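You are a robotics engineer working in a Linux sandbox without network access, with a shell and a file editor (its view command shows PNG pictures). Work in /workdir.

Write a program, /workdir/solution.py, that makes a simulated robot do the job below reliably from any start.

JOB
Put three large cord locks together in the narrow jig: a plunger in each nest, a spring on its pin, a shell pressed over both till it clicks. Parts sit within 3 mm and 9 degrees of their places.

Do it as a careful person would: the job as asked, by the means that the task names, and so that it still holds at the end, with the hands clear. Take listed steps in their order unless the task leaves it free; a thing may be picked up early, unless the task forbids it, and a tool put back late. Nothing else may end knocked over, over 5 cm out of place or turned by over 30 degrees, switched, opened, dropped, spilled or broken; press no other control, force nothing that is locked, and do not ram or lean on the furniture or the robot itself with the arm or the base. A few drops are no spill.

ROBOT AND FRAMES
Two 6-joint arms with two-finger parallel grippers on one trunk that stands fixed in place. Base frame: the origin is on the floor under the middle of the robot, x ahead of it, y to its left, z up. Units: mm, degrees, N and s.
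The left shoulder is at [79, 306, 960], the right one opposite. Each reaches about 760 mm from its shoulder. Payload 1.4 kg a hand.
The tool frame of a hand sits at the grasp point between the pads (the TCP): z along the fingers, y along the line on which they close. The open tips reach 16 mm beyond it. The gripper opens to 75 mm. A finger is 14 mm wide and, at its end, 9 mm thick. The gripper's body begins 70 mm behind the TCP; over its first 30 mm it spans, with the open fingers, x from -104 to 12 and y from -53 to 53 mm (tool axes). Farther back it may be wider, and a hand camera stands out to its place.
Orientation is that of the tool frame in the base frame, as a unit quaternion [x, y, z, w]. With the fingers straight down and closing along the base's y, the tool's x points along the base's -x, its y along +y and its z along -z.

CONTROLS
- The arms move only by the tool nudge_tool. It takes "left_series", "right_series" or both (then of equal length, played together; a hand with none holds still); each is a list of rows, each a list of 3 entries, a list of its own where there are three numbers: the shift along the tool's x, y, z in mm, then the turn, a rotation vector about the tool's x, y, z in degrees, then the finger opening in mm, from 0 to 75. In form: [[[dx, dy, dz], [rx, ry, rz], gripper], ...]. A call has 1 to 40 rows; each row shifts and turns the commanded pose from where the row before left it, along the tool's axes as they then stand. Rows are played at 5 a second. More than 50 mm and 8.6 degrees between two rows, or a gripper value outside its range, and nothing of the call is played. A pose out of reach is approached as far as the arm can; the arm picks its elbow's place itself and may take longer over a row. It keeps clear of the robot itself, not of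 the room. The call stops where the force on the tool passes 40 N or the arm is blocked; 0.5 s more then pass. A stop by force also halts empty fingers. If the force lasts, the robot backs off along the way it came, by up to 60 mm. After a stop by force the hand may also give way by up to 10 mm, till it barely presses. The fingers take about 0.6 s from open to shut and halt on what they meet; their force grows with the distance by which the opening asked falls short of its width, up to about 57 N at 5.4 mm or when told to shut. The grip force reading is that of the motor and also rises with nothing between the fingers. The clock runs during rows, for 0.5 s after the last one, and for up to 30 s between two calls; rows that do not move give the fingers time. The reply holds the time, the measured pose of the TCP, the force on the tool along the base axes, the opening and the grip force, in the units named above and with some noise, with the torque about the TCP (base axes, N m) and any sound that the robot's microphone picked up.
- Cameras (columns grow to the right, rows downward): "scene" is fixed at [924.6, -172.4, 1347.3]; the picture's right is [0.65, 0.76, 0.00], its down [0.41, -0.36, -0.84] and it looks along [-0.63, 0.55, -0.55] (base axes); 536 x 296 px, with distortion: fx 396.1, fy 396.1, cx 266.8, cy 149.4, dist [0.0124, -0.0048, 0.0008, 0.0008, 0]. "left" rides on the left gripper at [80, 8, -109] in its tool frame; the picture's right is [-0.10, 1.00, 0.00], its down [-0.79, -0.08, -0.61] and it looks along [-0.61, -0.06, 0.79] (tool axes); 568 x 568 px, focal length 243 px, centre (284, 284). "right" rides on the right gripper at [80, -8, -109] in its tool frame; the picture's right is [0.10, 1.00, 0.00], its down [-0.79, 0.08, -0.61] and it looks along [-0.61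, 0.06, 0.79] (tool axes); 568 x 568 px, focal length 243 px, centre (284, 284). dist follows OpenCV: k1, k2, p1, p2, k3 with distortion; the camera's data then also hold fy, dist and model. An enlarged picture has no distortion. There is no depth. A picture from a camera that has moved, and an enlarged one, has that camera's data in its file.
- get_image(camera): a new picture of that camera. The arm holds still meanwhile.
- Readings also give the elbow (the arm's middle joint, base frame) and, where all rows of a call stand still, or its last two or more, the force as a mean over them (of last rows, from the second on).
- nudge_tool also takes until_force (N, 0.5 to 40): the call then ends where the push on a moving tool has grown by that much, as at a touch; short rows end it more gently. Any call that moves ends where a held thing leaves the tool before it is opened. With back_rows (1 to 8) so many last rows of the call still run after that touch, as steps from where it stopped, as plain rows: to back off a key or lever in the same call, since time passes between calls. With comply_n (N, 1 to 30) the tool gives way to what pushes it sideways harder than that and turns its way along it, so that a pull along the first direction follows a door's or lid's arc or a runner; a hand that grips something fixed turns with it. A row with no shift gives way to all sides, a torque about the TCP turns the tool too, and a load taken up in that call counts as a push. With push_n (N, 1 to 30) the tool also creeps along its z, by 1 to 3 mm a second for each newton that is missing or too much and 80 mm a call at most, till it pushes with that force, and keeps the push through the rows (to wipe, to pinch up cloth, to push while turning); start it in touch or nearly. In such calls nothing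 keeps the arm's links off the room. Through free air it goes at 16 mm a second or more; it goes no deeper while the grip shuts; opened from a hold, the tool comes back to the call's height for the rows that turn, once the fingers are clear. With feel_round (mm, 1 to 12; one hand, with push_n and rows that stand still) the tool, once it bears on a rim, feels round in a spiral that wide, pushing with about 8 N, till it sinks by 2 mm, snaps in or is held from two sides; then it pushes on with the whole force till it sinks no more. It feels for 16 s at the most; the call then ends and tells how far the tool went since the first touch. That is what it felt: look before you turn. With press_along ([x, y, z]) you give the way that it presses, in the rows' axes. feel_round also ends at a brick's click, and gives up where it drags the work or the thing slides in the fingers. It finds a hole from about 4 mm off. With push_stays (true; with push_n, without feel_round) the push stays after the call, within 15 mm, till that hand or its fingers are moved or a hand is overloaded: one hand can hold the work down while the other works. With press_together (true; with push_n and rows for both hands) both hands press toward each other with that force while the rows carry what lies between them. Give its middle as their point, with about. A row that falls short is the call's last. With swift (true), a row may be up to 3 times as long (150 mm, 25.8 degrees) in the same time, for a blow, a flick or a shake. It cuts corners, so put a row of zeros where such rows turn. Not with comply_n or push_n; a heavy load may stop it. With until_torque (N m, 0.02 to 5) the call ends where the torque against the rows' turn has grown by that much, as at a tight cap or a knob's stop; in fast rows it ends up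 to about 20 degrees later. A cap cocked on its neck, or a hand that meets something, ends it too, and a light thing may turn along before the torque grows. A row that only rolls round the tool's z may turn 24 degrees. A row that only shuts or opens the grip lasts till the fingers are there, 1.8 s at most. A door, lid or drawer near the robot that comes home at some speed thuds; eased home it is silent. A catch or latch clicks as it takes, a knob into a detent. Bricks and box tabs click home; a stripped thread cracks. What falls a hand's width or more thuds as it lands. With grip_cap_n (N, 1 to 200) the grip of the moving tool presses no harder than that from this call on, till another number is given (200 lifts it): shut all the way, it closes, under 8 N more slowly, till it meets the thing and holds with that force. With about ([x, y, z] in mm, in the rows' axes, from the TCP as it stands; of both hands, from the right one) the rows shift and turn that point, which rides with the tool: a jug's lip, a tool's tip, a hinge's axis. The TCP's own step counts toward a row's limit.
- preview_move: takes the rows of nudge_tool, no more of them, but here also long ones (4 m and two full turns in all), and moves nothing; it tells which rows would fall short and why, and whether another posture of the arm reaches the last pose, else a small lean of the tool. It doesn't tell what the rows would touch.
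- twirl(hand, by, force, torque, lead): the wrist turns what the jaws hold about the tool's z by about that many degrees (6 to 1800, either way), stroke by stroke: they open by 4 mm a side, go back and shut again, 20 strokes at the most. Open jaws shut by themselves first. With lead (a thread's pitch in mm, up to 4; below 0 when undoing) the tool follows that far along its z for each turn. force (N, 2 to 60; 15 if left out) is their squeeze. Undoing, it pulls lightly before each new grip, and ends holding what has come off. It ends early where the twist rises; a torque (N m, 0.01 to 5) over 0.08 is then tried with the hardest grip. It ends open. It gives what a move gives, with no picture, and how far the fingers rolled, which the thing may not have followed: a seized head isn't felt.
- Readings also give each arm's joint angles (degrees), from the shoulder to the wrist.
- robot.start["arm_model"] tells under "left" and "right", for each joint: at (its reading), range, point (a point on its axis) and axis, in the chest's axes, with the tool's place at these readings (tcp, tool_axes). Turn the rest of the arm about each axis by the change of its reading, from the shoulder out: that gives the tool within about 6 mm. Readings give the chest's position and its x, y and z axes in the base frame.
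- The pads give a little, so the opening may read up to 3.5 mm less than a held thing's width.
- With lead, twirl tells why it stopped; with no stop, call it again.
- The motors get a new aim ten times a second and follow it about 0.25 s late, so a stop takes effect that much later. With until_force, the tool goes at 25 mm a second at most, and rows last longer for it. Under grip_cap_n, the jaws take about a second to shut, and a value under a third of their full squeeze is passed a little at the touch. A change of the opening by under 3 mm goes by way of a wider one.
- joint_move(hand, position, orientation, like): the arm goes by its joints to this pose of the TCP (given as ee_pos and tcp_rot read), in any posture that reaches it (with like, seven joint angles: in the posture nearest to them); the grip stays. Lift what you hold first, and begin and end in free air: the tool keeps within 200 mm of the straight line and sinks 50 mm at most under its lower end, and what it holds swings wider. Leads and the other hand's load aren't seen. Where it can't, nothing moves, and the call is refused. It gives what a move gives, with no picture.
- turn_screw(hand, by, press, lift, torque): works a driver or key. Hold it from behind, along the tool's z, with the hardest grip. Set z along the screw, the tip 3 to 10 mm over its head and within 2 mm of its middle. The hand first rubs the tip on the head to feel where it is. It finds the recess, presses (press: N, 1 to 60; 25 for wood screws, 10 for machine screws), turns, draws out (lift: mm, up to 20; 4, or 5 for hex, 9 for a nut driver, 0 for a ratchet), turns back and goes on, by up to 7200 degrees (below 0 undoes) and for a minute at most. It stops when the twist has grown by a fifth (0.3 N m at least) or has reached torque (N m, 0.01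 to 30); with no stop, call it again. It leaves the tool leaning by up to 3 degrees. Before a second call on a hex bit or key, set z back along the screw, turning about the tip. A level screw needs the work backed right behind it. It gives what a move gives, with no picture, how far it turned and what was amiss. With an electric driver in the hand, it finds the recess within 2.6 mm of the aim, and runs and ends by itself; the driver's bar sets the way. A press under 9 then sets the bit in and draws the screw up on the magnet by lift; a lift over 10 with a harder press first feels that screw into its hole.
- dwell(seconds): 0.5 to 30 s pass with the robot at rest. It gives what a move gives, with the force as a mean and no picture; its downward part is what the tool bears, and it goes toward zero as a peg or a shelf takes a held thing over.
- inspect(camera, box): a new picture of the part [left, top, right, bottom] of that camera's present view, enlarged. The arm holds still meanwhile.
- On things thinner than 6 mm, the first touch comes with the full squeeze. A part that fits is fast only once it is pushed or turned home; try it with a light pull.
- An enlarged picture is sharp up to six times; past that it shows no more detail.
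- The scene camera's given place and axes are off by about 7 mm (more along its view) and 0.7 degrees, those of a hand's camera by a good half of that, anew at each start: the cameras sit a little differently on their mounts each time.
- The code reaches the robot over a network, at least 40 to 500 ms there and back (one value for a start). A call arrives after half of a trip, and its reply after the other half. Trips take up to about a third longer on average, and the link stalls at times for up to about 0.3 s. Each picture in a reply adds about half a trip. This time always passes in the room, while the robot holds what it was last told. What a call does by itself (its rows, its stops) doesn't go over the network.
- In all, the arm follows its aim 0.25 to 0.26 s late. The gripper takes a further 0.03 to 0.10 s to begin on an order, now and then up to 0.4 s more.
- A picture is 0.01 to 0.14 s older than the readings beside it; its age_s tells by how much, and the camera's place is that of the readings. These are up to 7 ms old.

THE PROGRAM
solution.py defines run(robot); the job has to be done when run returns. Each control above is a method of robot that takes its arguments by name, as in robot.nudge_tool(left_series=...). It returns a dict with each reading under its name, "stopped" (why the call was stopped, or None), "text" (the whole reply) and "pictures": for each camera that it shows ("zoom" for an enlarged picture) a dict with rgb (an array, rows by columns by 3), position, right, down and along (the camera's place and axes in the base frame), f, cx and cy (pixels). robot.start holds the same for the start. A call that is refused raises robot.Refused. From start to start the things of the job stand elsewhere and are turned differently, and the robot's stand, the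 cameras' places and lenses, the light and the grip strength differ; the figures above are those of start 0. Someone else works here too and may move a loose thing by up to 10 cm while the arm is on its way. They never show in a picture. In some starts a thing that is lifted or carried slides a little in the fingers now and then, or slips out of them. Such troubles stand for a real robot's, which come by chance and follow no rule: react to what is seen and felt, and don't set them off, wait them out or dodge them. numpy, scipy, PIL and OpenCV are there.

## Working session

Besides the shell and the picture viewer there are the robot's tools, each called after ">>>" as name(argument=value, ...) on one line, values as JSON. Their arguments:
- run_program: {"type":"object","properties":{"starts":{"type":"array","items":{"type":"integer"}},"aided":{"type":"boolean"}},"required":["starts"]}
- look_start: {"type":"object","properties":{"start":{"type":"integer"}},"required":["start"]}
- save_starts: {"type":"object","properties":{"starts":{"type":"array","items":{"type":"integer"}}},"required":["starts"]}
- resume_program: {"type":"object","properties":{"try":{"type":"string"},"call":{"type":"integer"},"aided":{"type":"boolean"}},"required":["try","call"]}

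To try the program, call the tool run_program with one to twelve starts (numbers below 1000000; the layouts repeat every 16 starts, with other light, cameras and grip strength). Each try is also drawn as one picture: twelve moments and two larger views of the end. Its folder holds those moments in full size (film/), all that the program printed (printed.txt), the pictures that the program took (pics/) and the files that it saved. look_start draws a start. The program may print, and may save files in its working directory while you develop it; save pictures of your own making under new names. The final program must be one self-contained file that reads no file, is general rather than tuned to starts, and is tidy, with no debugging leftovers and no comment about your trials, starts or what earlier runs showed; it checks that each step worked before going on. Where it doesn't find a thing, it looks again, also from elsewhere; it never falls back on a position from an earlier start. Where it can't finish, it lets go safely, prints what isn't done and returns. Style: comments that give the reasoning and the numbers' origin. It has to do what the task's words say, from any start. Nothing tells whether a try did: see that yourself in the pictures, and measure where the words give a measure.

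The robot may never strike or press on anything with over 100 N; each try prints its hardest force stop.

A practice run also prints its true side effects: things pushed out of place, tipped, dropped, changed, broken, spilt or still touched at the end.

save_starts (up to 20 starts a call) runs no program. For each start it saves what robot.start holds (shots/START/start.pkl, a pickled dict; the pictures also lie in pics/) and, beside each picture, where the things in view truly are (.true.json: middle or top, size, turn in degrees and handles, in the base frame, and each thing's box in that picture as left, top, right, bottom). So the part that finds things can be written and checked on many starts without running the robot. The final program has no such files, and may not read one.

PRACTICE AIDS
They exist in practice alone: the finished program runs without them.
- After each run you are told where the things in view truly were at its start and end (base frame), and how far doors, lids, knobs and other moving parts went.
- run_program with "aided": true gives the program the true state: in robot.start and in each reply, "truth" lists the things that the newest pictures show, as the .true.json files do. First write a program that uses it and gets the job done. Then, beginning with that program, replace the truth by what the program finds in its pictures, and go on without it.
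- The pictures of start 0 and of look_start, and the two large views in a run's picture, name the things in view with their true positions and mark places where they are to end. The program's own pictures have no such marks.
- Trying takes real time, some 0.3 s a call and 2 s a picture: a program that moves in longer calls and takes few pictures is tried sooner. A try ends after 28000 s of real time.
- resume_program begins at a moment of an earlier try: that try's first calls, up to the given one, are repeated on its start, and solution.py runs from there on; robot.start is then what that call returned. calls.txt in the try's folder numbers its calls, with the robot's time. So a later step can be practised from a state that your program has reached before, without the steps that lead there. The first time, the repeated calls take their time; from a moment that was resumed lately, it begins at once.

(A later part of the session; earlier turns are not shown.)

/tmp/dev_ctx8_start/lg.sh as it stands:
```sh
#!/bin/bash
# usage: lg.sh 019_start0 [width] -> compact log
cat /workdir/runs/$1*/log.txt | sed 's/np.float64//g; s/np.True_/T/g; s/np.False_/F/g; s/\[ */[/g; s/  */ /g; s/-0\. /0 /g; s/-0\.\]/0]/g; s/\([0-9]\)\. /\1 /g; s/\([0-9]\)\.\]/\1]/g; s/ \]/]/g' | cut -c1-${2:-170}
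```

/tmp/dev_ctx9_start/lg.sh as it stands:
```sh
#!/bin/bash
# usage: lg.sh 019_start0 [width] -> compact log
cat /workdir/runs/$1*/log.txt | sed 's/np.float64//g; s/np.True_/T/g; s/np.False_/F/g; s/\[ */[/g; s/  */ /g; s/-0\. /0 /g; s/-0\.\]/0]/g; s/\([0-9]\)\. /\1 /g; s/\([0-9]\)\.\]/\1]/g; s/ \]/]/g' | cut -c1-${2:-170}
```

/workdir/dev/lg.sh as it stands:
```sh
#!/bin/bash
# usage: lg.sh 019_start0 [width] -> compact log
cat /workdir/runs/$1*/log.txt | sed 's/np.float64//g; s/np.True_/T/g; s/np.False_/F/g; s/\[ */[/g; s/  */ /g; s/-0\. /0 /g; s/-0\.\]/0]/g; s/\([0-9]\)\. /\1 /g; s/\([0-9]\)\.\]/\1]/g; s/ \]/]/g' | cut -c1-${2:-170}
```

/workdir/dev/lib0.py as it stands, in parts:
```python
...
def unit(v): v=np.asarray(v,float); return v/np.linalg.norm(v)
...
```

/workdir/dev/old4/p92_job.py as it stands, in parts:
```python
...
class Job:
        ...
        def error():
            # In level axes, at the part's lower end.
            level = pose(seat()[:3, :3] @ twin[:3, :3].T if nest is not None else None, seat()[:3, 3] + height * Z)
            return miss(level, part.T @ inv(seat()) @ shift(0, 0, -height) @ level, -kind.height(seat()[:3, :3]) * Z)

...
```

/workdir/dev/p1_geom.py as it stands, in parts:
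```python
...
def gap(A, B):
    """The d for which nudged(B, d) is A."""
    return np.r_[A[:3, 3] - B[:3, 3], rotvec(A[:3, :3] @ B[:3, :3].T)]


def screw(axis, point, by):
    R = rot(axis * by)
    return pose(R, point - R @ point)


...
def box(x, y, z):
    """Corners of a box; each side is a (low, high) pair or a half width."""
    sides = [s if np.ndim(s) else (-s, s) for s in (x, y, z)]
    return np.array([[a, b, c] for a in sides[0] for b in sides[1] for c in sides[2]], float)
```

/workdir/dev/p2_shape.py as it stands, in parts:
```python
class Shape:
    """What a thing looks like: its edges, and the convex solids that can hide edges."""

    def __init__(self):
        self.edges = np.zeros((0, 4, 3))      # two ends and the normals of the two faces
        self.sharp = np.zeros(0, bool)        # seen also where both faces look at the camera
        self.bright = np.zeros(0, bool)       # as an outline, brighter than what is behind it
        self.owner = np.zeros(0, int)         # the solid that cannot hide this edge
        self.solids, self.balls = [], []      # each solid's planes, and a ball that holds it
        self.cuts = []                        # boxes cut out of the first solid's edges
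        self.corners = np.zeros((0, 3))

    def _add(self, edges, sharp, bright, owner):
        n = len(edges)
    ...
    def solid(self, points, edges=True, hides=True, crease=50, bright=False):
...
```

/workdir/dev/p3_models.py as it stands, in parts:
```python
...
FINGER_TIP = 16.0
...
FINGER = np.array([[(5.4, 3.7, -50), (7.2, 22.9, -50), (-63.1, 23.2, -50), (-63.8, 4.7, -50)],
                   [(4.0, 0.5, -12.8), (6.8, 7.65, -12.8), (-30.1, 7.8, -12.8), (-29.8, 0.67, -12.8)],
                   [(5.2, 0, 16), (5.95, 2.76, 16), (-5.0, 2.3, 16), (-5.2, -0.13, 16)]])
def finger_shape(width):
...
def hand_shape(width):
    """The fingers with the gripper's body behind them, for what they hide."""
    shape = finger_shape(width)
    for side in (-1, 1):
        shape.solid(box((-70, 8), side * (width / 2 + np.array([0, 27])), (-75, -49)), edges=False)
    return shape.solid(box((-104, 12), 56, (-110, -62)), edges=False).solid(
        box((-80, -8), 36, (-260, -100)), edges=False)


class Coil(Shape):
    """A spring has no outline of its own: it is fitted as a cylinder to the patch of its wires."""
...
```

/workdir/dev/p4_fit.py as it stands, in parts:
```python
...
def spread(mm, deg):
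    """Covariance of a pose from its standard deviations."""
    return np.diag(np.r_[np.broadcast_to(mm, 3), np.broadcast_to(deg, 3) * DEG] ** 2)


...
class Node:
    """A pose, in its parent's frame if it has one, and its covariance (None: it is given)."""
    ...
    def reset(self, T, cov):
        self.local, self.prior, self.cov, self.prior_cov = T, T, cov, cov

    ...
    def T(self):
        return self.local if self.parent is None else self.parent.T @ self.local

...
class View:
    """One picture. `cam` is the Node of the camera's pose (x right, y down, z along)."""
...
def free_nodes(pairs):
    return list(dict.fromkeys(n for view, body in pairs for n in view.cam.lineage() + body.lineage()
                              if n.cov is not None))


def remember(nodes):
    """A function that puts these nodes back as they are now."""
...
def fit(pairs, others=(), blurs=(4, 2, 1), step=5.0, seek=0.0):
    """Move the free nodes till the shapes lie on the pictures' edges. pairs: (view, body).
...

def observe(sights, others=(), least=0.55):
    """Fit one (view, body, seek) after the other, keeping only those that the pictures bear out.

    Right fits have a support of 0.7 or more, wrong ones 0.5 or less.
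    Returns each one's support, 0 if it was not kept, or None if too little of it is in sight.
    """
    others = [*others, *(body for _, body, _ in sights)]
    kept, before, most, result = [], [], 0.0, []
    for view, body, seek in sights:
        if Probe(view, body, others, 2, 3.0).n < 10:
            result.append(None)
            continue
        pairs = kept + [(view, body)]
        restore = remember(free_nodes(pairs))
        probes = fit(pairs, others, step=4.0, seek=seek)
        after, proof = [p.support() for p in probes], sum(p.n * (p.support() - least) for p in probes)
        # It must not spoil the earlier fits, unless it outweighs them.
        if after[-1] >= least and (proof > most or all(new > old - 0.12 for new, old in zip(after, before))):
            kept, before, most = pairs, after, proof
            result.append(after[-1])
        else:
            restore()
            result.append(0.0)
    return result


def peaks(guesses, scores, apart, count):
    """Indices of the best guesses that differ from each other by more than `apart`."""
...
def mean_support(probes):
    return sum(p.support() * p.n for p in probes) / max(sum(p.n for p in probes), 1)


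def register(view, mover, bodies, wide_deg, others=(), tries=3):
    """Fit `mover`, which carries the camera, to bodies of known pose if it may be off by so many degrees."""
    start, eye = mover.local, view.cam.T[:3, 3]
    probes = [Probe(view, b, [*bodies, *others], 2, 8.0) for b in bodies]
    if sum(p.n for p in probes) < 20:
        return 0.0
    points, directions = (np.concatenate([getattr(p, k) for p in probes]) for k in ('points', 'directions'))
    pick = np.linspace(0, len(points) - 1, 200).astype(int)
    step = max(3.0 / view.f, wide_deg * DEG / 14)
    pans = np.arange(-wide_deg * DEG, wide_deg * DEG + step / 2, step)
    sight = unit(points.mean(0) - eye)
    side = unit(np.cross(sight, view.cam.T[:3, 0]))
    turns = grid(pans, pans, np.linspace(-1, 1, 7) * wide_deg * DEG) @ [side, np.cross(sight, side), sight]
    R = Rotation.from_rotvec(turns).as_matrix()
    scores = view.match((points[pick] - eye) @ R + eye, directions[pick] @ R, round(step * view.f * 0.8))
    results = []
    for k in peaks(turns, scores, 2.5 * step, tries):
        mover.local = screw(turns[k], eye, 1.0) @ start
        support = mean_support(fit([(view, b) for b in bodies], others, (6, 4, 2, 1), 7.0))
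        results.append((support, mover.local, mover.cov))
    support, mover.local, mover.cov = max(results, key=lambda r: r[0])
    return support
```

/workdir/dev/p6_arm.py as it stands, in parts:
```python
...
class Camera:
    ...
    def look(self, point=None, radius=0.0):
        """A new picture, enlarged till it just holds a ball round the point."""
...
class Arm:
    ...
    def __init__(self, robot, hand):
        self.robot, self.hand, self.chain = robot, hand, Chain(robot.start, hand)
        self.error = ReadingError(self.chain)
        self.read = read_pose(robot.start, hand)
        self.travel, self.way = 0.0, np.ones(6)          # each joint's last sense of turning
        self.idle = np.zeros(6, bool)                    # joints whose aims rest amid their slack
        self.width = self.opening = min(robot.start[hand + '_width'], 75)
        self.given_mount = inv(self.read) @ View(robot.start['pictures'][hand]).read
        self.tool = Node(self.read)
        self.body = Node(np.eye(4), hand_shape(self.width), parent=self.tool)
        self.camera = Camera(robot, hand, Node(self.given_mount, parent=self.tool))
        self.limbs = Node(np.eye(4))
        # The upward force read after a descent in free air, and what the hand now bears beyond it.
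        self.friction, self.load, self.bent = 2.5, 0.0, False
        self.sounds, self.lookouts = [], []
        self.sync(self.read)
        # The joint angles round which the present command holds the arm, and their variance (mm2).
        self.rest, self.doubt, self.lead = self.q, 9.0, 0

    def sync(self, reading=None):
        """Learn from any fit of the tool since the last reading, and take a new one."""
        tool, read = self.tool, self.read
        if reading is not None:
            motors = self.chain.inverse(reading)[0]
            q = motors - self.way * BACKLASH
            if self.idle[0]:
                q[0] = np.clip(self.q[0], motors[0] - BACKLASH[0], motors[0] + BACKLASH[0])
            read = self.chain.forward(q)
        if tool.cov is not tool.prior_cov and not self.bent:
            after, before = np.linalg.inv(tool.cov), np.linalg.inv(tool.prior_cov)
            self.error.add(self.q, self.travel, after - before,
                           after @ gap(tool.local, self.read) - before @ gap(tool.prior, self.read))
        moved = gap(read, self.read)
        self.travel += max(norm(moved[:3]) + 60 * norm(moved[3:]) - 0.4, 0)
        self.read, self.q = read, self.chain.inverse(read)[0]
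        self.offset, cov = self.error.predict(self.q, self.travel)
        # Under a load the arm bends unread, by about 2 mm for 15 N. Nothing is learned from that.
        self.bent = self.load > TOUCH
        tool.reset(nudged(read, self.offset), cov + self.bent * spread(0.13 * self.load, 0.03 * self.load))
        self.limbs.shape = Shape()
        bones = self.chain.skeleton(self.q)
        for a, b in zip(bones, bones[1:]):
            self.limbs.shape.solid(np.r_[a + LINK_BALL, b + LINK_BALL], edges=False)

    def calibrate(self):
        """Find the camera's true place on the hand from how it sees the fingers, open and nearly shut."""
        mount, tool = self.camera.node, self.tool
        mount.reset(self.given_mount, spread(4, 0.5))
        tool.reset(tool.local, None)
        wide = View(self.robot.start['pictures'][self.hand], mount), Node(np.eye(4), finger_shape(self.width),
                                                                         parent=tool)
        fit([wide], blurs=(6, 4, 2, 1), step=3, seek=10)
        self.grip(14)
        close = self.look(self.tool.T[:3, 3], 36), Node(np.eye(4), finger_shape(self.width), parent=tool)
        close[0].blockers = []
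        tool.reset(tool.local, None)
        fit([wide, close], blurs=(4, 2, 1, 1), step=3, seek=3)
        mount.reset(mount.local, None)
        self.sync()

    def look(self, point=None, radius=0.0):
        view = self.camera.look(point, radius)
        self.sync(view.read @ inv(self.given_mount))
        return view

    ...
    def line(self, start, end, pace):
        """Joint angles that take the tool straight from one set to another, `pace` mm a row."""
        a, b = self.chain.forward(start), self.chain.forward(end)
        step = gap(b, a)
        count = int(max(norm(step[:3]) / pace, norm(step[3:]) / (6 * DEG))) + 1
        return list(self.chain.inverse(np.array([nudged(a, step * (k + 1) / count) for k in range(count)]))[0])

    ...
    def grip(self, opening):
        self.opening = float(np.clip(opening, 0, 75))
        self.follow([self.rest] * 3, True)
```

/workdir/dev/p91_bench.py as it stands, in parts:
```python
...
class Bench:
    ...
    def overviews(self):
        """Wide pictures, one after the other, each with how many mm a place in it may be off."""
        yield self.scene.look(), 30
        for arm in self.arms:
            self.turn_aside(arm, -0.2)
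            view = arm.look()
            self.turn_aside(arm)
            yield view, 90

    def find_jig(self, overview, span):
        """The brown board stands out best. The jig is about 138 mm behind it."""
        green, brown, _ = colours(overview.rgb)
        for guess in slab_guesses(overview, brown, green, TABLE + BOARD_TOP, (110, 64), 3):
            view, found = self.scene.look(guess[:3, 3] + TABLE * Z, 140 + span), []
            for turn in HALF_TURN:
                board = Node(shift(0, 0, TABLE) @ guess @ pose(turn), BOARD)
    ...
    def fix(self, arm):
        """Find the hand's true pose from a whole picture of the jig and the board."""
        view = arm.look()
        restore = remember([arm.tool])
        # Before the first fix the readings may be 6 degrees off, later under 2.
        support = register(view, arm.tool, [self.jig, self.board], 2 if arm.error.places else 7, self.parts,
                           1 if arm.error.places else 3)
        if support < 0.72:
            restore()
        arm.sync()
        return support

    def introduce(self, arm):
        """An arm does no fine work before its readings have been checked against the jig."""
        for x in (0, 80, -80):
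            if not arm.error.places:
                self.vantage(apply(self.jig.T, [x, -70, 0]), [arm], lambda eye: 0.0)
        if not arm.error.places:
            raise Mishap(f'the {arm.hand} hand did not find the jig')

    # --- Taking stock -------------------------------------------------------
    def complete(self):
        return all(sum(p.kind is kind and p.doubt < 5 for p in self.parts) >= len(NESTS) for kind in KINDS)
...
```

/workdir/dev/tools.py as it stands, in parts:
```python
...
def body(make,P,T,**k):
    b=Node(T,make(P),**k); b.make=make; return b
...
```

```bash
cd /workdir; df -h . | tail -1; free -m | head -2; ls runs; cat dev/env.py; grep -n "def loadrec" -A16 dev/tools.py; cat dev/ws.py dev/t76.py dev/u9.py dev/u1.py; ls runs/027_start6* | head -30; ls runs/027_start6*/pics | wc -l
```

```text
/dev/vda        252G  2.6G   79G   4% /
               total        used        free      shared  buff/cache   available
Mem:            3987         324        3332          13         557        3662
002_start0
003_start16
004_start0
005_start6
006_start0
007_start0
008_start0
008_start32
009_start0
010_start0
011_start1
011_start7
012_start0
012_start10
012_start11
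012_start12
012_start13
012_start2
012_start3
012_start4
012_start5
012_start6
012_start8
012_start9
013_start14
013_start15
014_start0
015_start0
015_start1
016_start0
016_start1
017_start16
017_start3
018_start19
018_start3
019_start0
019_start1
020_start0
020_start13
021_start13
022_start0
022_start8
023_start8
024_start8
025_start24
025_start8
026_start24
026_start8
027_start5
027_start6
import glob as _g
for _f in sorted(_g.glob('/workdir/dev/p[0-9]*_*.py'))+['/workdir/dev/tools.py']:
    exec(compile(open(_f).read(),_f,'exec'))
75:def loadrec(run):
76-    f=open(glob.glob(f'/workdir/runs/{run}*/rec.pkl')[0],'rb'); st=pickle.load(f); L=[]
77-    try:
78-        while True: L.append(pickle.load(f))
79-    except EOFError: pass
80-    return st,L
81-def plot(series,title='',w=520,h=380,lines=False):
82-    im=np.full((h,w,3),255,np.uint8); xs=np.concatenate([s[0] for s in series]); ys=np.concatenate([s[1] for s in series])
83-    x0,x1,y0,y1=xs.min(),xs.max()+1e-9,ys.min(),ys.max()+1e-9
84-    P=lambda x,y:(int(45+(x-x0)/(x1-x0)*(w-60)),int(h-25-(y-y0)/(y1-y0)*(h-50)))
85-    def ticks(a,b):
86-        s=10**np.floor(np.log10((b-a)/4)); s*=[k for k in(1,2,5,10) if (b-a)/(s*k)<9][0]; return np.arange(np.ceil(a/s),b/s)*s
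87-    for t in ticks(x0,x1): cv2.line(im,P(t,y0),P(t,y1),(220,220,220)); cv2.putText(im,f'{t:.3g}',(P(t,y0)[0]-10,h-8),0,.38,(0,0,0))
88-    for t in ticks(y0,y1): cv2.line(im,P(x0,t),P(x1,t),(220,220,220)); cv2.putText(im,f'{t:.3g}',(2,P(x0,t)[1]+4),0,.38,(0,0,0))
89-    for s,c in zip(series,[(220,0,0),(0,150,0),(0,0,220),(0,0,0),(200,0,200),(0,170,170)]*9):
90-        p=[P(x,y) for x,y in zip(*s)]
91-        for a in p: cv2.circle(im,a,2,c,-1)
import sys,glob,cv2,numpy as np
run=glob.glob(f'/workdir/runs/{sys.argv[1]}*')[0]; fs=sorted(glob.glob(run+'/w*.jpg'))
want=[int(x) for x in sys.argv[2:]]
if len(want)==1 and want[0]<0: fs=fs[want[0]:]
else: fs=[f for f in fs if int(f[-8:-4]) in want]
ims=[cv2.resize(cv2.imread(f),(760,380),interpolation=cv2.INTER_AREA) for f in fs]
if len(ims)%2: ims.append(ims[0]*0)
cv2.imwrite('/workdir/pics/m.png',np.vstack([np.hstack(ims[i:i+2]) for i in range(0,len(ims),2)]))
import pickle,sys,glob,cv2,numpy as np
run=glob.glob(f'/workdir/runs/{sys.argv[1]}*')[0]; want=[int(x) for x in sys.argv[2:]]
f=open(run+'/rec.pkl','rb'); pickle.load(f); n=0; ims=[]
while n<max(want):
    nm,k,r=pickle.load(f); n+=1
    if n in want:
        im=r['pictures']['zoom']['rgb']; h,w=im.shape[:2]; s=h//4
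        im=cv2.resize(im[h//2-s:h//2+s,w//2-s:w//2+s],(480,480),interpolation=cv2.INTER_CUBIC); im=(255*(im/255.)**0.8).astype(np.uint8); cv2.putText(im,str(n),(4,22),0,.8,(255,0,255),2); ims.append(im[...,::-1])
while len(ims)%4: ims.append(ims[0]*0)
cv2.imwrite('/workdir/pics/m.png',np.vstack([np.hstack(ims[i:i+4]) for i in range(0,len(ims),4)]))
from u1 import *
ims=[]
for name in sys.argv[1:]:
    r,n=name.split(':'); f=f'/workdir/data/{r.replace("_","_start")}/{int(n):04d}_watch.pkl'
    job,B,arm,bodies,own,scene,middle,sh=prep(f)
    m=arm.camera.node; los=unit(FINGER_TIP*Z-m.local[:3,3]); M0=m.local
    observe([(own,B.jig,2)],B.things)
    cov=spread(0.01,0.001); cov[:3,:3]+=9*np.outer(los,los); m.reset(M0,cov)
    fit([(own,B.jig),(scene,arm.body)],B.things,step=4.,seek=3)
    c=scene.project(apply(arm.tool.T,4*Z)).astype(int); c=np.clip(c,80,scene.size-80)
    ims.append(draw(scene,[arm.body],up=3,step=5,crop=(c[0]-80,c[1]-80,c[0]+80,c[1]+80),gamma=0.6)); cv2.putText(ims[-1],name,(4,20),0,.6,(255,0,255),2)
sheet(ims,3)
# finger fits in the scene view: own-only pose vs with fingers
from snap import *
def prep(f):
    job,(bodies,*sh),k=snap(f); B,arm,held=job.bench,job.arm,job.held
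    middle=np.mean([apply(arm.tool.T,FINGER_TIP*Z)]+[b.T[:3,3] for b in bodies],0)
    own,scene=arm.look(middle,45),B.scene.look(middle,40)
    return job,B,arm,bodies,own,scene,middle,bool(sh and sh[0])
if __name__=='__main__':
  for f in snaps('watch',sys.argv[1]):
    try: job,B,arm,bodies,own,scene,middle,sh=prep(f)
    except Exception as e: print(tag(f),repr(e)); continue
    tip=lambda:apply(arm.tool.T,FINGER_TIP*Z)
    los=unit(tip()-own.cam.T[:3,3]); t0=tip()
    def sd():
        J=np.c_[np.eye(3),-skew(tip()-arm.tool.T[:3,3])]; return np.sqrt(los@J@arm.tool.cov@J.T@los)
    s0=sd()
    pairs=[(own,b) for b in(B.jig,B.board) if Probe(own,b,B.things,2,3.).n>=10]
    r=observe([(v,b,2) for v,b in pairs],B.things); pairs=[p for p,x in zip(pairs,r) if x]
    t1=tip(); s1=sd(); back=remember([arm.tool]); out=[]
    p=Probe(scene,arm.body,B.things,4,4.); sup0=p.support()
    for seek in(0,2):
        pr=fit(pairs+[(scene,arm.body)],B.things,step=4.,seek=seek); out.append(f'{(tip()-t1)@los:5.1f}/{norm(tip()-t1):.1f} s{pr[-1].support()*100:.0f}'); back()
    print(tag(f),arm.hand[0],'held' if job.held else 'free',bodies[-1].kind.name[:2],f'sd {s0:.2f} own{len(pairs)} {(t1-t0)@los:5.1f} sd {s1:.2f} n{p.n} s{sup0*100:.0f} |',' | '.join(out))
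calls.txt
film.png
log.txt
n0025.jpg
n0049.jpg
n0122.jpg
n0145.jpg
printed.txt
solution.py
w0033.jpg
w0055.jpg
w0058.jpg
w0061.jpg
w0065.jpg
w0068.jpg
w0072.jpg
w0077.jpg
w0080.jpg
w0086.jpg
w0089.jpg
w0092.jpg
w0096.jpg
w0106.jpg
w0129.jpg
w0151.jpg
w0156.jpg
w0159.jpg
w0163.jpg
w0167.jpg
w0170.jpg
0ls: cannot access 'runs/027_start6*/pics': No such file or directory
```

```bash
cd /workdir/dev; ./lg.sh 027_start6 150 | head -150; python ws.py 027_start6 58 65 86 92 163 170
```

```text
 grip 1 14 14.5 
 grip 4 14 13.8 
survey 11 [578 1 740] board [0.5 -138 0] leaflet [7.4 143.9 0] cpu 14
order ['pl2', 'sp2', 'sh2', 'pl1', 'sp1', 'sh1', 'pl0', 'sp0', 'sh0'] cpu 1
review t=9
 note 25 cpu 40 unsure set()
 found shell [50.8 -155.3 23] up [-0.1 0 1] doubt 0.0 nest None home False
 found plunger [184.5 -99 11.4] up [0 0 1] doubt 0.0 nest None home False
 found shell [-5.8 -49 14] up [0.1 0 1] doubt 0.0 nest None home False
 found plunger [-44.3 -188 20.4] up [0 0 1] doubt 0.0 nest None home False
 found shell [-77.6 -59.3 6.5] up [0 1 0] doubt 0.0 nest None home False
 found plunger [-180.7 -40.5 11.4] up [0 0 1] doubt 0.0 nest None home False
 found plunger [-228.4 -319.5 15.4] up [-1 0 0] doubt 0.9 nest None home False
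 found spring [-77.3 -172.1 17.4] up [0 0 1] doubt 0.0 nest None home False
 found spring [-117.8 -287.4 8.4] up [0 0 1] doubt 0.0 nest None home False
 found spring [-148.5 -64.2 8.4] up [0 0 1] doubt 0.0 nest None home False
 found spring [10.1 -181.5 11.6] up [0 1 0] doubt 0.0 nest None home False
FETCH plunger 2 t=9 call 25
 grasp left cost 34.1 (seat 0.7) [-228.4 -319.5 15.4] axis [0 -1 0] tilt 9 rough True stroke None cpu 29
 fix 27 left 0.95
 fix 29 left 0.0
 obs 33 jigo- brdo- fngs-
Setback: the plunger does not lie where it was seen
review t=76
 note 49 cpu 34 unsure set()
FETCH plunger 2 t=84 call 49
 grasp left cost 4.5 (seat 1.4) [-180.7 -40.5 11.4] axis [0 1 0] tilt 48 rough False stroke None cpu 0
 fix 51 left 0.93
 obs 55 jigo85 brdo- fngs99
 obs 55 plo84 pls95
 confirm 55 plunger [-180.5 -40.4 11.5] up [0 0 1] doubt 0.6 nest None home False moved [0.2 -0.1 0.1]
 grasp left cost 4.9 (seat 1.4) [-180.5 -40.4 11.5] axis [0 1 0] tilt 48 rough False stroke None cpu 0
 obs 58 jigo- brdo- fngs98 pls94 plo86
 at 18.1 miss [-1.6 1.9 -1.4 0.9 -0.1 0.9] side -0.4 F1 n1 
 obs 61 jigo- brdo- fngs100 pls97 plo86
 at 0.0 miss [0.7 2.1 0.3 0 -0.2 2.1] side -0.7 F2 n1 
 BLOCKED
 obs 65 jigo- brdo- fngs99 pls90 plo84
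 at 18.1 miss [-0.1 -0.1 -0.3 0.2 -0.2 -0.1] side -0.2 F2 n1 
 obs 68 jigo- brdo- fngs100 pls99 plo88
 at 0.0 miss [-0.5 1.4 -0.2 -0.3 -0.3 0.4] side -0.2 F1 n1 
 grip 69 0 5.0 
 obs 72 jigo- brdo- fngs100 pls100 plo72
 target t=145 final True [68.5 0 28.8] up [0 0 1] tilt 48 cpu 0
 fix 75 left 0.93
 obs 77 jigo90 fngs93 pls98 plo90
 obs 80 jigo85 fngs85 pls100 plo94
 at 10.0 miss [1 1.7 2.1 1.4 -0.4 0.4] side 1.4 F2 n1 
 obs 86 jigo89 fngs87 pls99 plo96
 at 10.0 miss [0.6 0.9 -0.8 0.7 1.2 -0.2] side 0.7 F1 n4 
 obs 89 jigo87 fngs78 pls97 plo94
 at 10.0 miss [0 0.1 0.2 1.1 0 -0.2] side 0.1 F2 n1 
 obs 92 jigo88 fngs77 pls97 plo91
 at 1.0 miss [1.9 0.3 2.5 1.1 -1.2 -0.3] side -0.3 F4 n1 
 grip 93 14.0 14.2 
 obs 96 jigo91 fngs83
 seek shell 0.22 [6.4 -0.3 -8.6 -0.3 -9.4 -5.3] cpu 1.1
 seek plunger 0.96 [-0.5 0.1 -3.9 -0.4 -0.3 0.3] cpu 1.0
 obs 96 jigo91 fngs83 plo95 pls97
 examine 96 2 [('plunger', True, False, '[-0.5 0.1 0.1]')]
FETCH spring 2 t=185 call 96
 grasp right cost 30.3 (seat 0.6) [10.1 -181.5 11.6] axis [1 0 0] tilt 51 rough True stroke None cpu 21
 fix 100 right 0.97
 fix 102 right 0.97
 obs 106 jigo- brdo92 fngs97
Setback: the spring does not lie where it was seen
review t=238
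 note 122 cpu 32 unsure set()
 found spring [-12.1 -181.4 11.6] up [0 1 0] doubt 0.0 nest None home False
FETCH spring 2 t=243 call 122
 grasp left cost 33.8 (seat 0.6) [-12.1 -181.4 11.6] axis [1 0 0] tilt 24 rough True stroke None cpu 20
 fix 125 left 0.92
 obs 129 jigo- brdo85 fngs83
Setback: the spring does not lie where it was seen
review t=290
 note 145 cpu 29 unsure set()
FETCH spring 2 t=299 call 145
 grasp right cost 1.2 (seat 0.6) [-148.5 -64.2 8.4] axis [0.3 0.9 0] tilt 45 rough False stroke None cpu 1
 fix 147 right 0.95
 obs 151 jigo91 brdo88 fngs90
 obs 151 spo100 sps99 | sp [1 -0.3 -0.3] [0 0 0]
 confirm 151 spring [-149.4 -63.8 8.1] up [0 0 1] doubt 0.0 nest None home False moved [-0.4 0.9 -0.3]
 grasp right cost 1.2 (seat 0.6) [-149.4 -63.8 8.1] axis [0 1 0] tilt 45 rough False stroke None cpu 0
 fix 153 right 0.96
 obs 156 jigo89 brdo77 fngs92 sps100 spo95
 at 14.6 miss [0.8 -2 0.5 0.3 0.3 -1.2] side -1.0 F2 n1 
 obs 159 jigo92 brdo75 fngs95 sps98 spo98
 at 0.0 miss [-0.1 -1.6 0.1 -0.1 0 -0.9] side -1.1 F2 n1 
 grip 160 0 3.7 
 obs 163 jigo92 brdo66 fngs88 sps100 spo100
 target t=356 final True [68 0.2 40.7] up [0 0 1] tilt 45 cpu 0
 fix 165 right 0.95
 obs 167 jigo86 fngs82 pls99 plo99 sps- spo86
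 obs 170 jigo90 fngs64 pls97 plo95 sps- spo74 | tool [-1.7 0 -0.1] [0.2 0 0.1]
 at 12.3 miss [-1.1 -0.2 -1.1 -0.3 0 0.9] side 1.0 F1 n1 
 obs 174 jigo90 fngs63 pls98 plo95 sps82 spo75
 at 12.3 miss [-1.2 -1.1 0.4 -0.5 0.1 0.7] side 0.8 F1 n2 
 obs 177 jigo91 fngs63 pls98 plo96 sps- spo80 | sp [0.7 0 0.7] [0 0 0]
 at 12.3 miss [-0.3 0.2 -1.3 -0.2 0.1 0.7] side 0.3 F1 n1 
 obs 180 jigo90 fngs65 sps- spo77
 at 5.0 miss [0.1 2.9 3.4 0.5 -0.1 0.8] side 0.6 F2 n1 
 BLOCKED
 obs 184 jigo91 fngs63 pls97 plo94 sps- spo75
 at 12.3 miss [-0.8 -1.2 -0.8 -0.5 0.1 0.7] side 0.5 F1 n1 
 obs 188 jigo90 fngs58 pls98 plo95 sps- spo82
 at 12.3 miss [-0.6 0.5 0.7 -0.2 0 0.7] side 0.7 F0 n2 
 obs 191 jigo90 fngs64 pls99 plo95 sps- spo71
 at 12.3 miss [-0.2 -0.5 -1.6 -0.5 0.1 0.6] side 0.1 F1 n1 
 obs 194 jigo90 fngs63 sps- spo84
 at 5.0 miss [0.4 2.8 3.1 0.6 -0.2 0.6] side 0.3 F3 n1 
 BLOCKED
 obs 198 jigo91 fngs64 pls98 plo96 sps- spo80
 at 12.3 miss [-0.4 -0.8 -1.9 -0.5 0.1 0.6] side 0.2 F1 n1 
 obs 204 jigo91 fngs59 pls96 plo95 sps- spo80
 at 12.3 miss [-0.5 0.3 0.5 -0.1 0.1 0.5] side 0.6 F1 n4 
 obs 208 jigo90 fngs61 pls96 plo95 sps- spo67
 seek spring 0.67 [-1.1 0.1 3.5 0.3 2.6 -0.3] cpu 1.0
 obs 208 jigo90 fngs61 pls96 plo95 sps86 spo82 | sp [1.4 -0.1 1.4] [0.2 0.9 -0.3]
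 at 12.3 miss [2.6 1.2 -3.1 -2.7 2.6 0.5] side -2.2 F1 n2 
 obs 213 jigo92 fngs0 pls95 plo95 sps93 spo94 | sp [-1.6 0.1 -1.3] [-0.1 -0.4 0.1]
 at 12.3 miss [-0.2 0.3 1.7 0.6 0.1 -0.3] side 0.2 F1 n3 
 obs 216 jigo92 fngs0 sps91 spo75
 at 5.0 miss [-0.1 3.1 4.8 0.7 0.9 -0.2] side 0.9 F3 n1 
 BLOCKED
 obs 220 jigo93 fngs0 pls98 plo95 sps89 spo68
 seek spring 0.82 [3.5 0 1.1 0.6 -21.8 -0.4] cpu 1.1
 obs 220 jigo93 fngs0 pls99 plo95 sps88 spo81
Setback: the spring has turned in the fingers
 fix 222 right 0.95
 obs 224 jigo95 fngs90 sps0 spo90 | sp [-2.2 0 -1.6] [-0.1 2.3 0.1]
 target t=449 final False [-5 -270 8.4] up [0 0 1] tilt 29 cpu 13
 fix 226 right 0.94
 obs 228 jigo- brdo- fngs90 sps0 spo100 | sp [-0.1 0 -0.3] [-0.1 2.2 0.1] | tool [1.2 -0.8 -1.4] [0.1 -0.2 0]
 obs 231 jigo- brdo- fngs93 sps99 spo100 | sp [1.5 0 -2.5] [0.1 0.5 0]
 at 5.0 miss [-1.5 0.4 0.2 0.1 0.8 0] side 1.6 F2 n1 
 slide 232 [0 0 -4.9] [-0.4 1.2 5.1] None
 grip 233 12.8 12.8 
 obs 238 jigo- brdo- fngs87
 obs 238 spo100 sps100 | sp [0.1 -0.8 -0.1] [0 0 0]
 confirm 238 spring [-7.2 -267.6 8.3] up [0 0 1] doubt 0.0 nest None home False moved [-0.1 1.3 -1.2]
FETCH spring 2 t=477 call 238
 grasp right cost 1.1 (seat 0.6) [-7.2 -267.6 8.3] axis [0.9 0.5 0] tilt 45 rough False stroke None cpu 0
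 fix 240 right 0.91
 obs 244 jigo- brdo88 fngs90
 obs 244 spo100 sps100 | sp [-0.7 1.1 0] [0 0 0]
 confirm 244 spring [-7 -267.6 8.4] up [0 0 1] doubt 0.0 nest None home False moved [0.1 -0.2 0.1]
 grasp right cost 1.1 (seat 0.6) [-7 -267.6 8.4] axis [0.2 1 0] tilt 45 rough False stroke None cpu 0
 fix 246 right 0.96
 obs 249 jigo- brdo94 fngs96 sps100 spo99
 at 14.6 miss [0.5 0.5 1.1 -0.4 0.1 -0.9] side 0.1 F-1 n1 
```

View /workdir/pics/m.png

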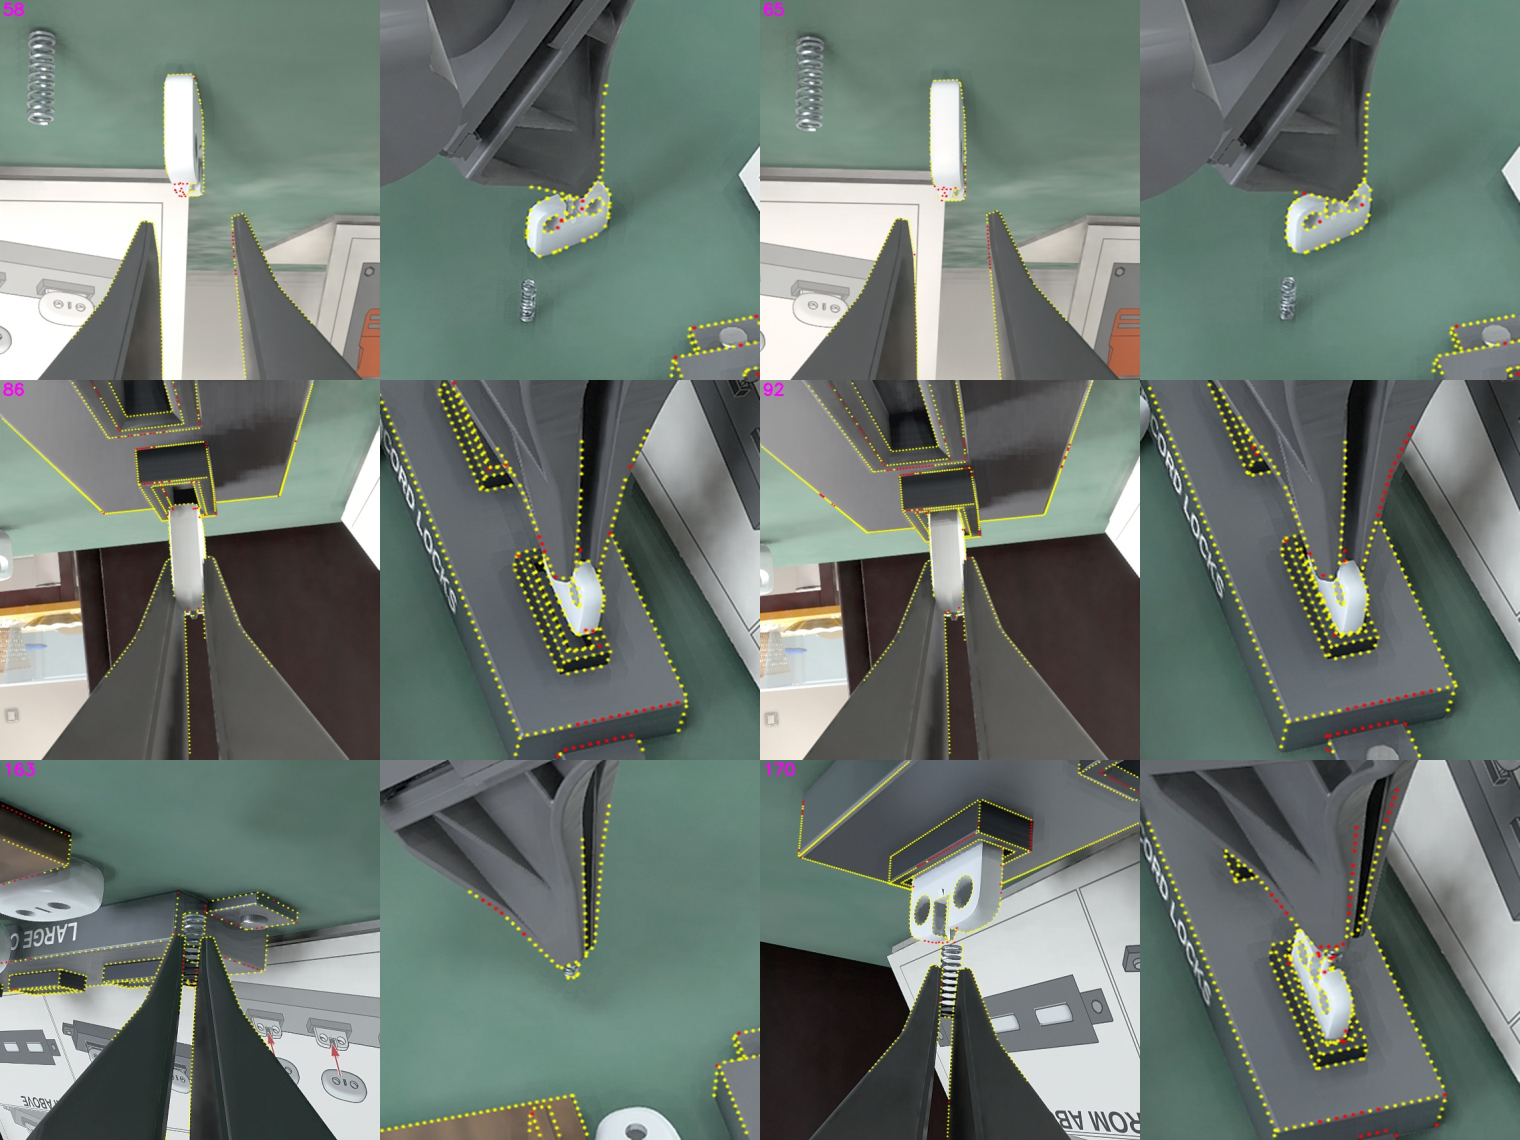

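```bash
cd /workdir/dev; rm -rf /tmp/dev_ctx10_start; mkdir /tmp/dev_ctx10_start; cp p*.py x_*.py /tmp/dev_ctx10_start/
cat > ed.py <<'EOF'
import glob
def sub(tag, old, new, n=1):
    f = glob.glob(f'/workdir/dev/{tag}_*.py' if tag[0] == 'p' else f'/workdir/dev/{tag}.py')[0]; s = open(f).read()
    assert s.count(old) == n, (tag, s.count(old), old[:70])
    open(f, 'w').write(s.replace(old, new))
EOF
python - <<'EOF'
from ed import sub
# --- fingers in the scene view
sub('p2', '''    """What a thing looks like: its edges, and the convex solids that can hide edges."""
''', '''    """What a thing looks like: its edges, and the convex solids that can hide edges."""

    # Right fits have 0.7 or more of their points on edges of the picture, wrong ones 0.5 or less.
    least = 0.55
''')
sub('p3', '''    shape = finger_shape(width)
    for side in (-1, 1):
        shape.solid(box((-70, 8)''', '''    shape = finger_shape(width)
    # Grey on the grey jig, a fit that is one edge off still has two thirds of its points on edges.
    shape.least = 0.75
    for side in (-1, 1):
        # The pad is black, so its borders show well.
        for corner, facing in ((0, X), (3, -X)):
            shape.line((FINGER[:, corner] + Y * width / 2) * [1, side, 1], facing - side * Y)
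        shape.solid(box((-70, 8)''')
sub('p4', '''def observe(sights, others=(), least=0.55):
    """Fit one (view, body, seek) after the other, keeping only those that the pictures bear out.

    Right fits have a support of 0.7 or more, wrong ones 0.5 or less.
''', '''def observe(sights, others=()):
    """Fit one (view, body, seek) after the other, keeping only those that the pictures bear out.

''')
sub('p4', 'sum(p.n * (p.support() - least) for p in probes)', 'sum(p.n * (p.support() - Shape.least) for p in probes)')
sub('p4', '''        if after[-1] >= least and (proof > most or all(new > old - 0.12 for new, old in zip(after, before))):
''', '''        harmless = all(new > old - 0.12 for new, old in zip(after, before))
        if after[-1] >= body.shape.least and (harmless or proof > most):
''')
sub('p4', '''    start, eye = mover.local, view.cam.T[:3, 3]
''', '''    start, eye, nodes = mover.local, view.cam.T[:3, 3], free_nodes([(view, b) for b in bodies])
''')
sub('p4', '''    results = []
    for k in peaks(turns, scores, 2.5 * step, tries):
        mover.local = screw(turns[k], eye, 1.0) @ start
        support = mean_support(fit([(view, b) for b in bodies], others, (6, 4, 2, 1), 7.0))
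        results.append((support, mover.local, mover.cov))
    support, mover.local, mover.cov = max(results, key=lambda r: r[0])
    return support
''', '''    results = [(least, remember(nodes))]
    for k in peaks(turns, scores, 2.5 * step, tries):
        results[0][1]()
        mover.local = screw(turns[k], eye, 1.0) @ start
        results.append((mean_support(fit([(view, b) for b in bodies], others, (6, 4, 2, 1), 7.0)), remember(nodes)))
    support, restore = max(results, key=lambda r: r[0])
    restore()
    return support
''')
sub('p4', 'def register(view, mover, bodies, wide_deg, others=(), tries=3):', 'def register(view, mover, bodies, wide_deg, others=(), tries=3, least=0.72):')
sub('p91', '''        view = arm.look()
        restore = remember([arm.tool])
        # Before the first fix the readings may be 6 degrees off, later under 2.
        support = register(view, arm.tool, [self.jig, self.board], 2 if arm.error.places else 7, self.parts,
                           1 if arm.error.places else 3)
        if support < 0.72:
            restore()
        arm.sync()
        return support
''', '''        # Before the first fix the readings may be 6 degrees off, later under 2.
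        wide_deg, tries = (2, 1) if arm.error.places else (7, 3)
        support = register(arm.look(), arm.tool, [self.jig, self.board], wide_deg, self.parts, tries)
        arm.sync()
        return support

    def locate(self, arm, views, seek, bodies=(), others=None):
        """Fit a hand by the jig and the board in its own view and by its fingers in the scene camera's.

        Then fit the bodies in both. Returns the support for each view and body.
        """
        own, scene = views
        sights = [(own, self.jig, seek), (own, self.board, seek), (scene, arm.body, max(seek, 3))]
        sights += [(view, body, seek) for body in bodies for view in (scene, own)]
        seen = dict(zip((s[:2] for s in sights), observe(sights, others or self.things)))
        arm.cross_checked = seen[scene, arm.body] and (seen[own, self.jig] or seen[own, self.board])
        return seen
''')
# --- the camera's depth on the hand
sub('p6', '''        self.camera = Camera(robot, hand, Node(self.given_mount, parent=self.tool))
''', '''        self.mount = Node(self.given_mount, parent=self.tool)
        self.camera = Camera(robot, hand, Node(np.eye(4), parent=self.mount))
        self.cross_checked = False                       # the last fit had the fingers from both cameras
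''')
sub('p6', '''        moved = gap(read, self.read)
        self.travel''', '''        mount, lens = self.mount, self.camera.node
        mount.reset(*((mount.local, mount.cov + lens.prior_cov * 0.02) if self.cross_checked
                      else (mount.prior, mount.prior_cov)))
        lens.reset(lens.prior, lens.prior_cov)
        self.cross_checked = False
        moved = gap(read, self.read)
        self.travel''')
sub('p6', '''        mount, tool = self.camera.node, self.tool
        mount.reset(self.given_mount, spread(4, 0.5))
        tool.reset(tool.local, None)
        wide = View(self.robot.start['pictures'][self.hand], mount), Node(np.eye(4), finger_shape(self.width),
                                                                         parent=tool)
        fit([wide], blurs=(6, 4, 2, 1), step=3, seek=10)
        self.grip(14)
        close = self.look(self.tool.T[:3, 3], 36), Node(np.eye(4), finger_shape(self.width), parent=tool)
        close[0].blockers = []
        tool.reset(tool.local, None)
        fit([wide, close], blurs=(4, 2, 1, 1), step=3, seek=3)
        mount.reset(mount.local, None)
        self.sync()
''', '''        camera = Node(self.given_mount, cov=spread(4, 0.5))
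        wide = View(self.robot.start['pictures'][self.hand], camera), Node(np.eye(4), finger_shape(75))
        fit([wide], blurs=(6, 4, 2, 1), step=3, seek=10)
        self.mount.reset(camera.T, None)
        self.grip(14)
        view = self.look(self.tool.T[:3, 3], 36)
        view.cam, view.blockers = camera, []
        fit([wide, (view, Node(np.eye(4), finger_shape(self.width)))], blurs=(4, 2, 1, 1), step=3, seek=3)
        # That leaves the camera's distance from the fingers open by 2 mm, till the scene camera has helped.
        # On top of it, each picture of the jig is off by about 0.6 mm that way.
        sight = np.r_[unit(FINGER_TIP * Z - camera.T[:3, 3]), 0, 0, 0]
        ahead = np.kron(np.eye(2), camera.T[:3, :3].T) @ sight
        self.mount.reset(camera.T, spread(0.01, 0.001) + np.outer(sight, sight) * 2 ** 2)
        self.camera.node.reset(np.eye(4), spread(0.01, 0.001) + np.outer(ahead, ahead) * 0.6 ** 2)
''')
EOF
grep -n "wide = View" /tmp/dev_ctx10_start/p6_arm.py; grep -n "left_width\|right_width" ../runs/027_start6/printed.txt | head -3
```

```text
168:        wide = View(self.robot.start['pictures'][self.hand], mount), Node(np.eye(4), finger_shape(self.width),
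```

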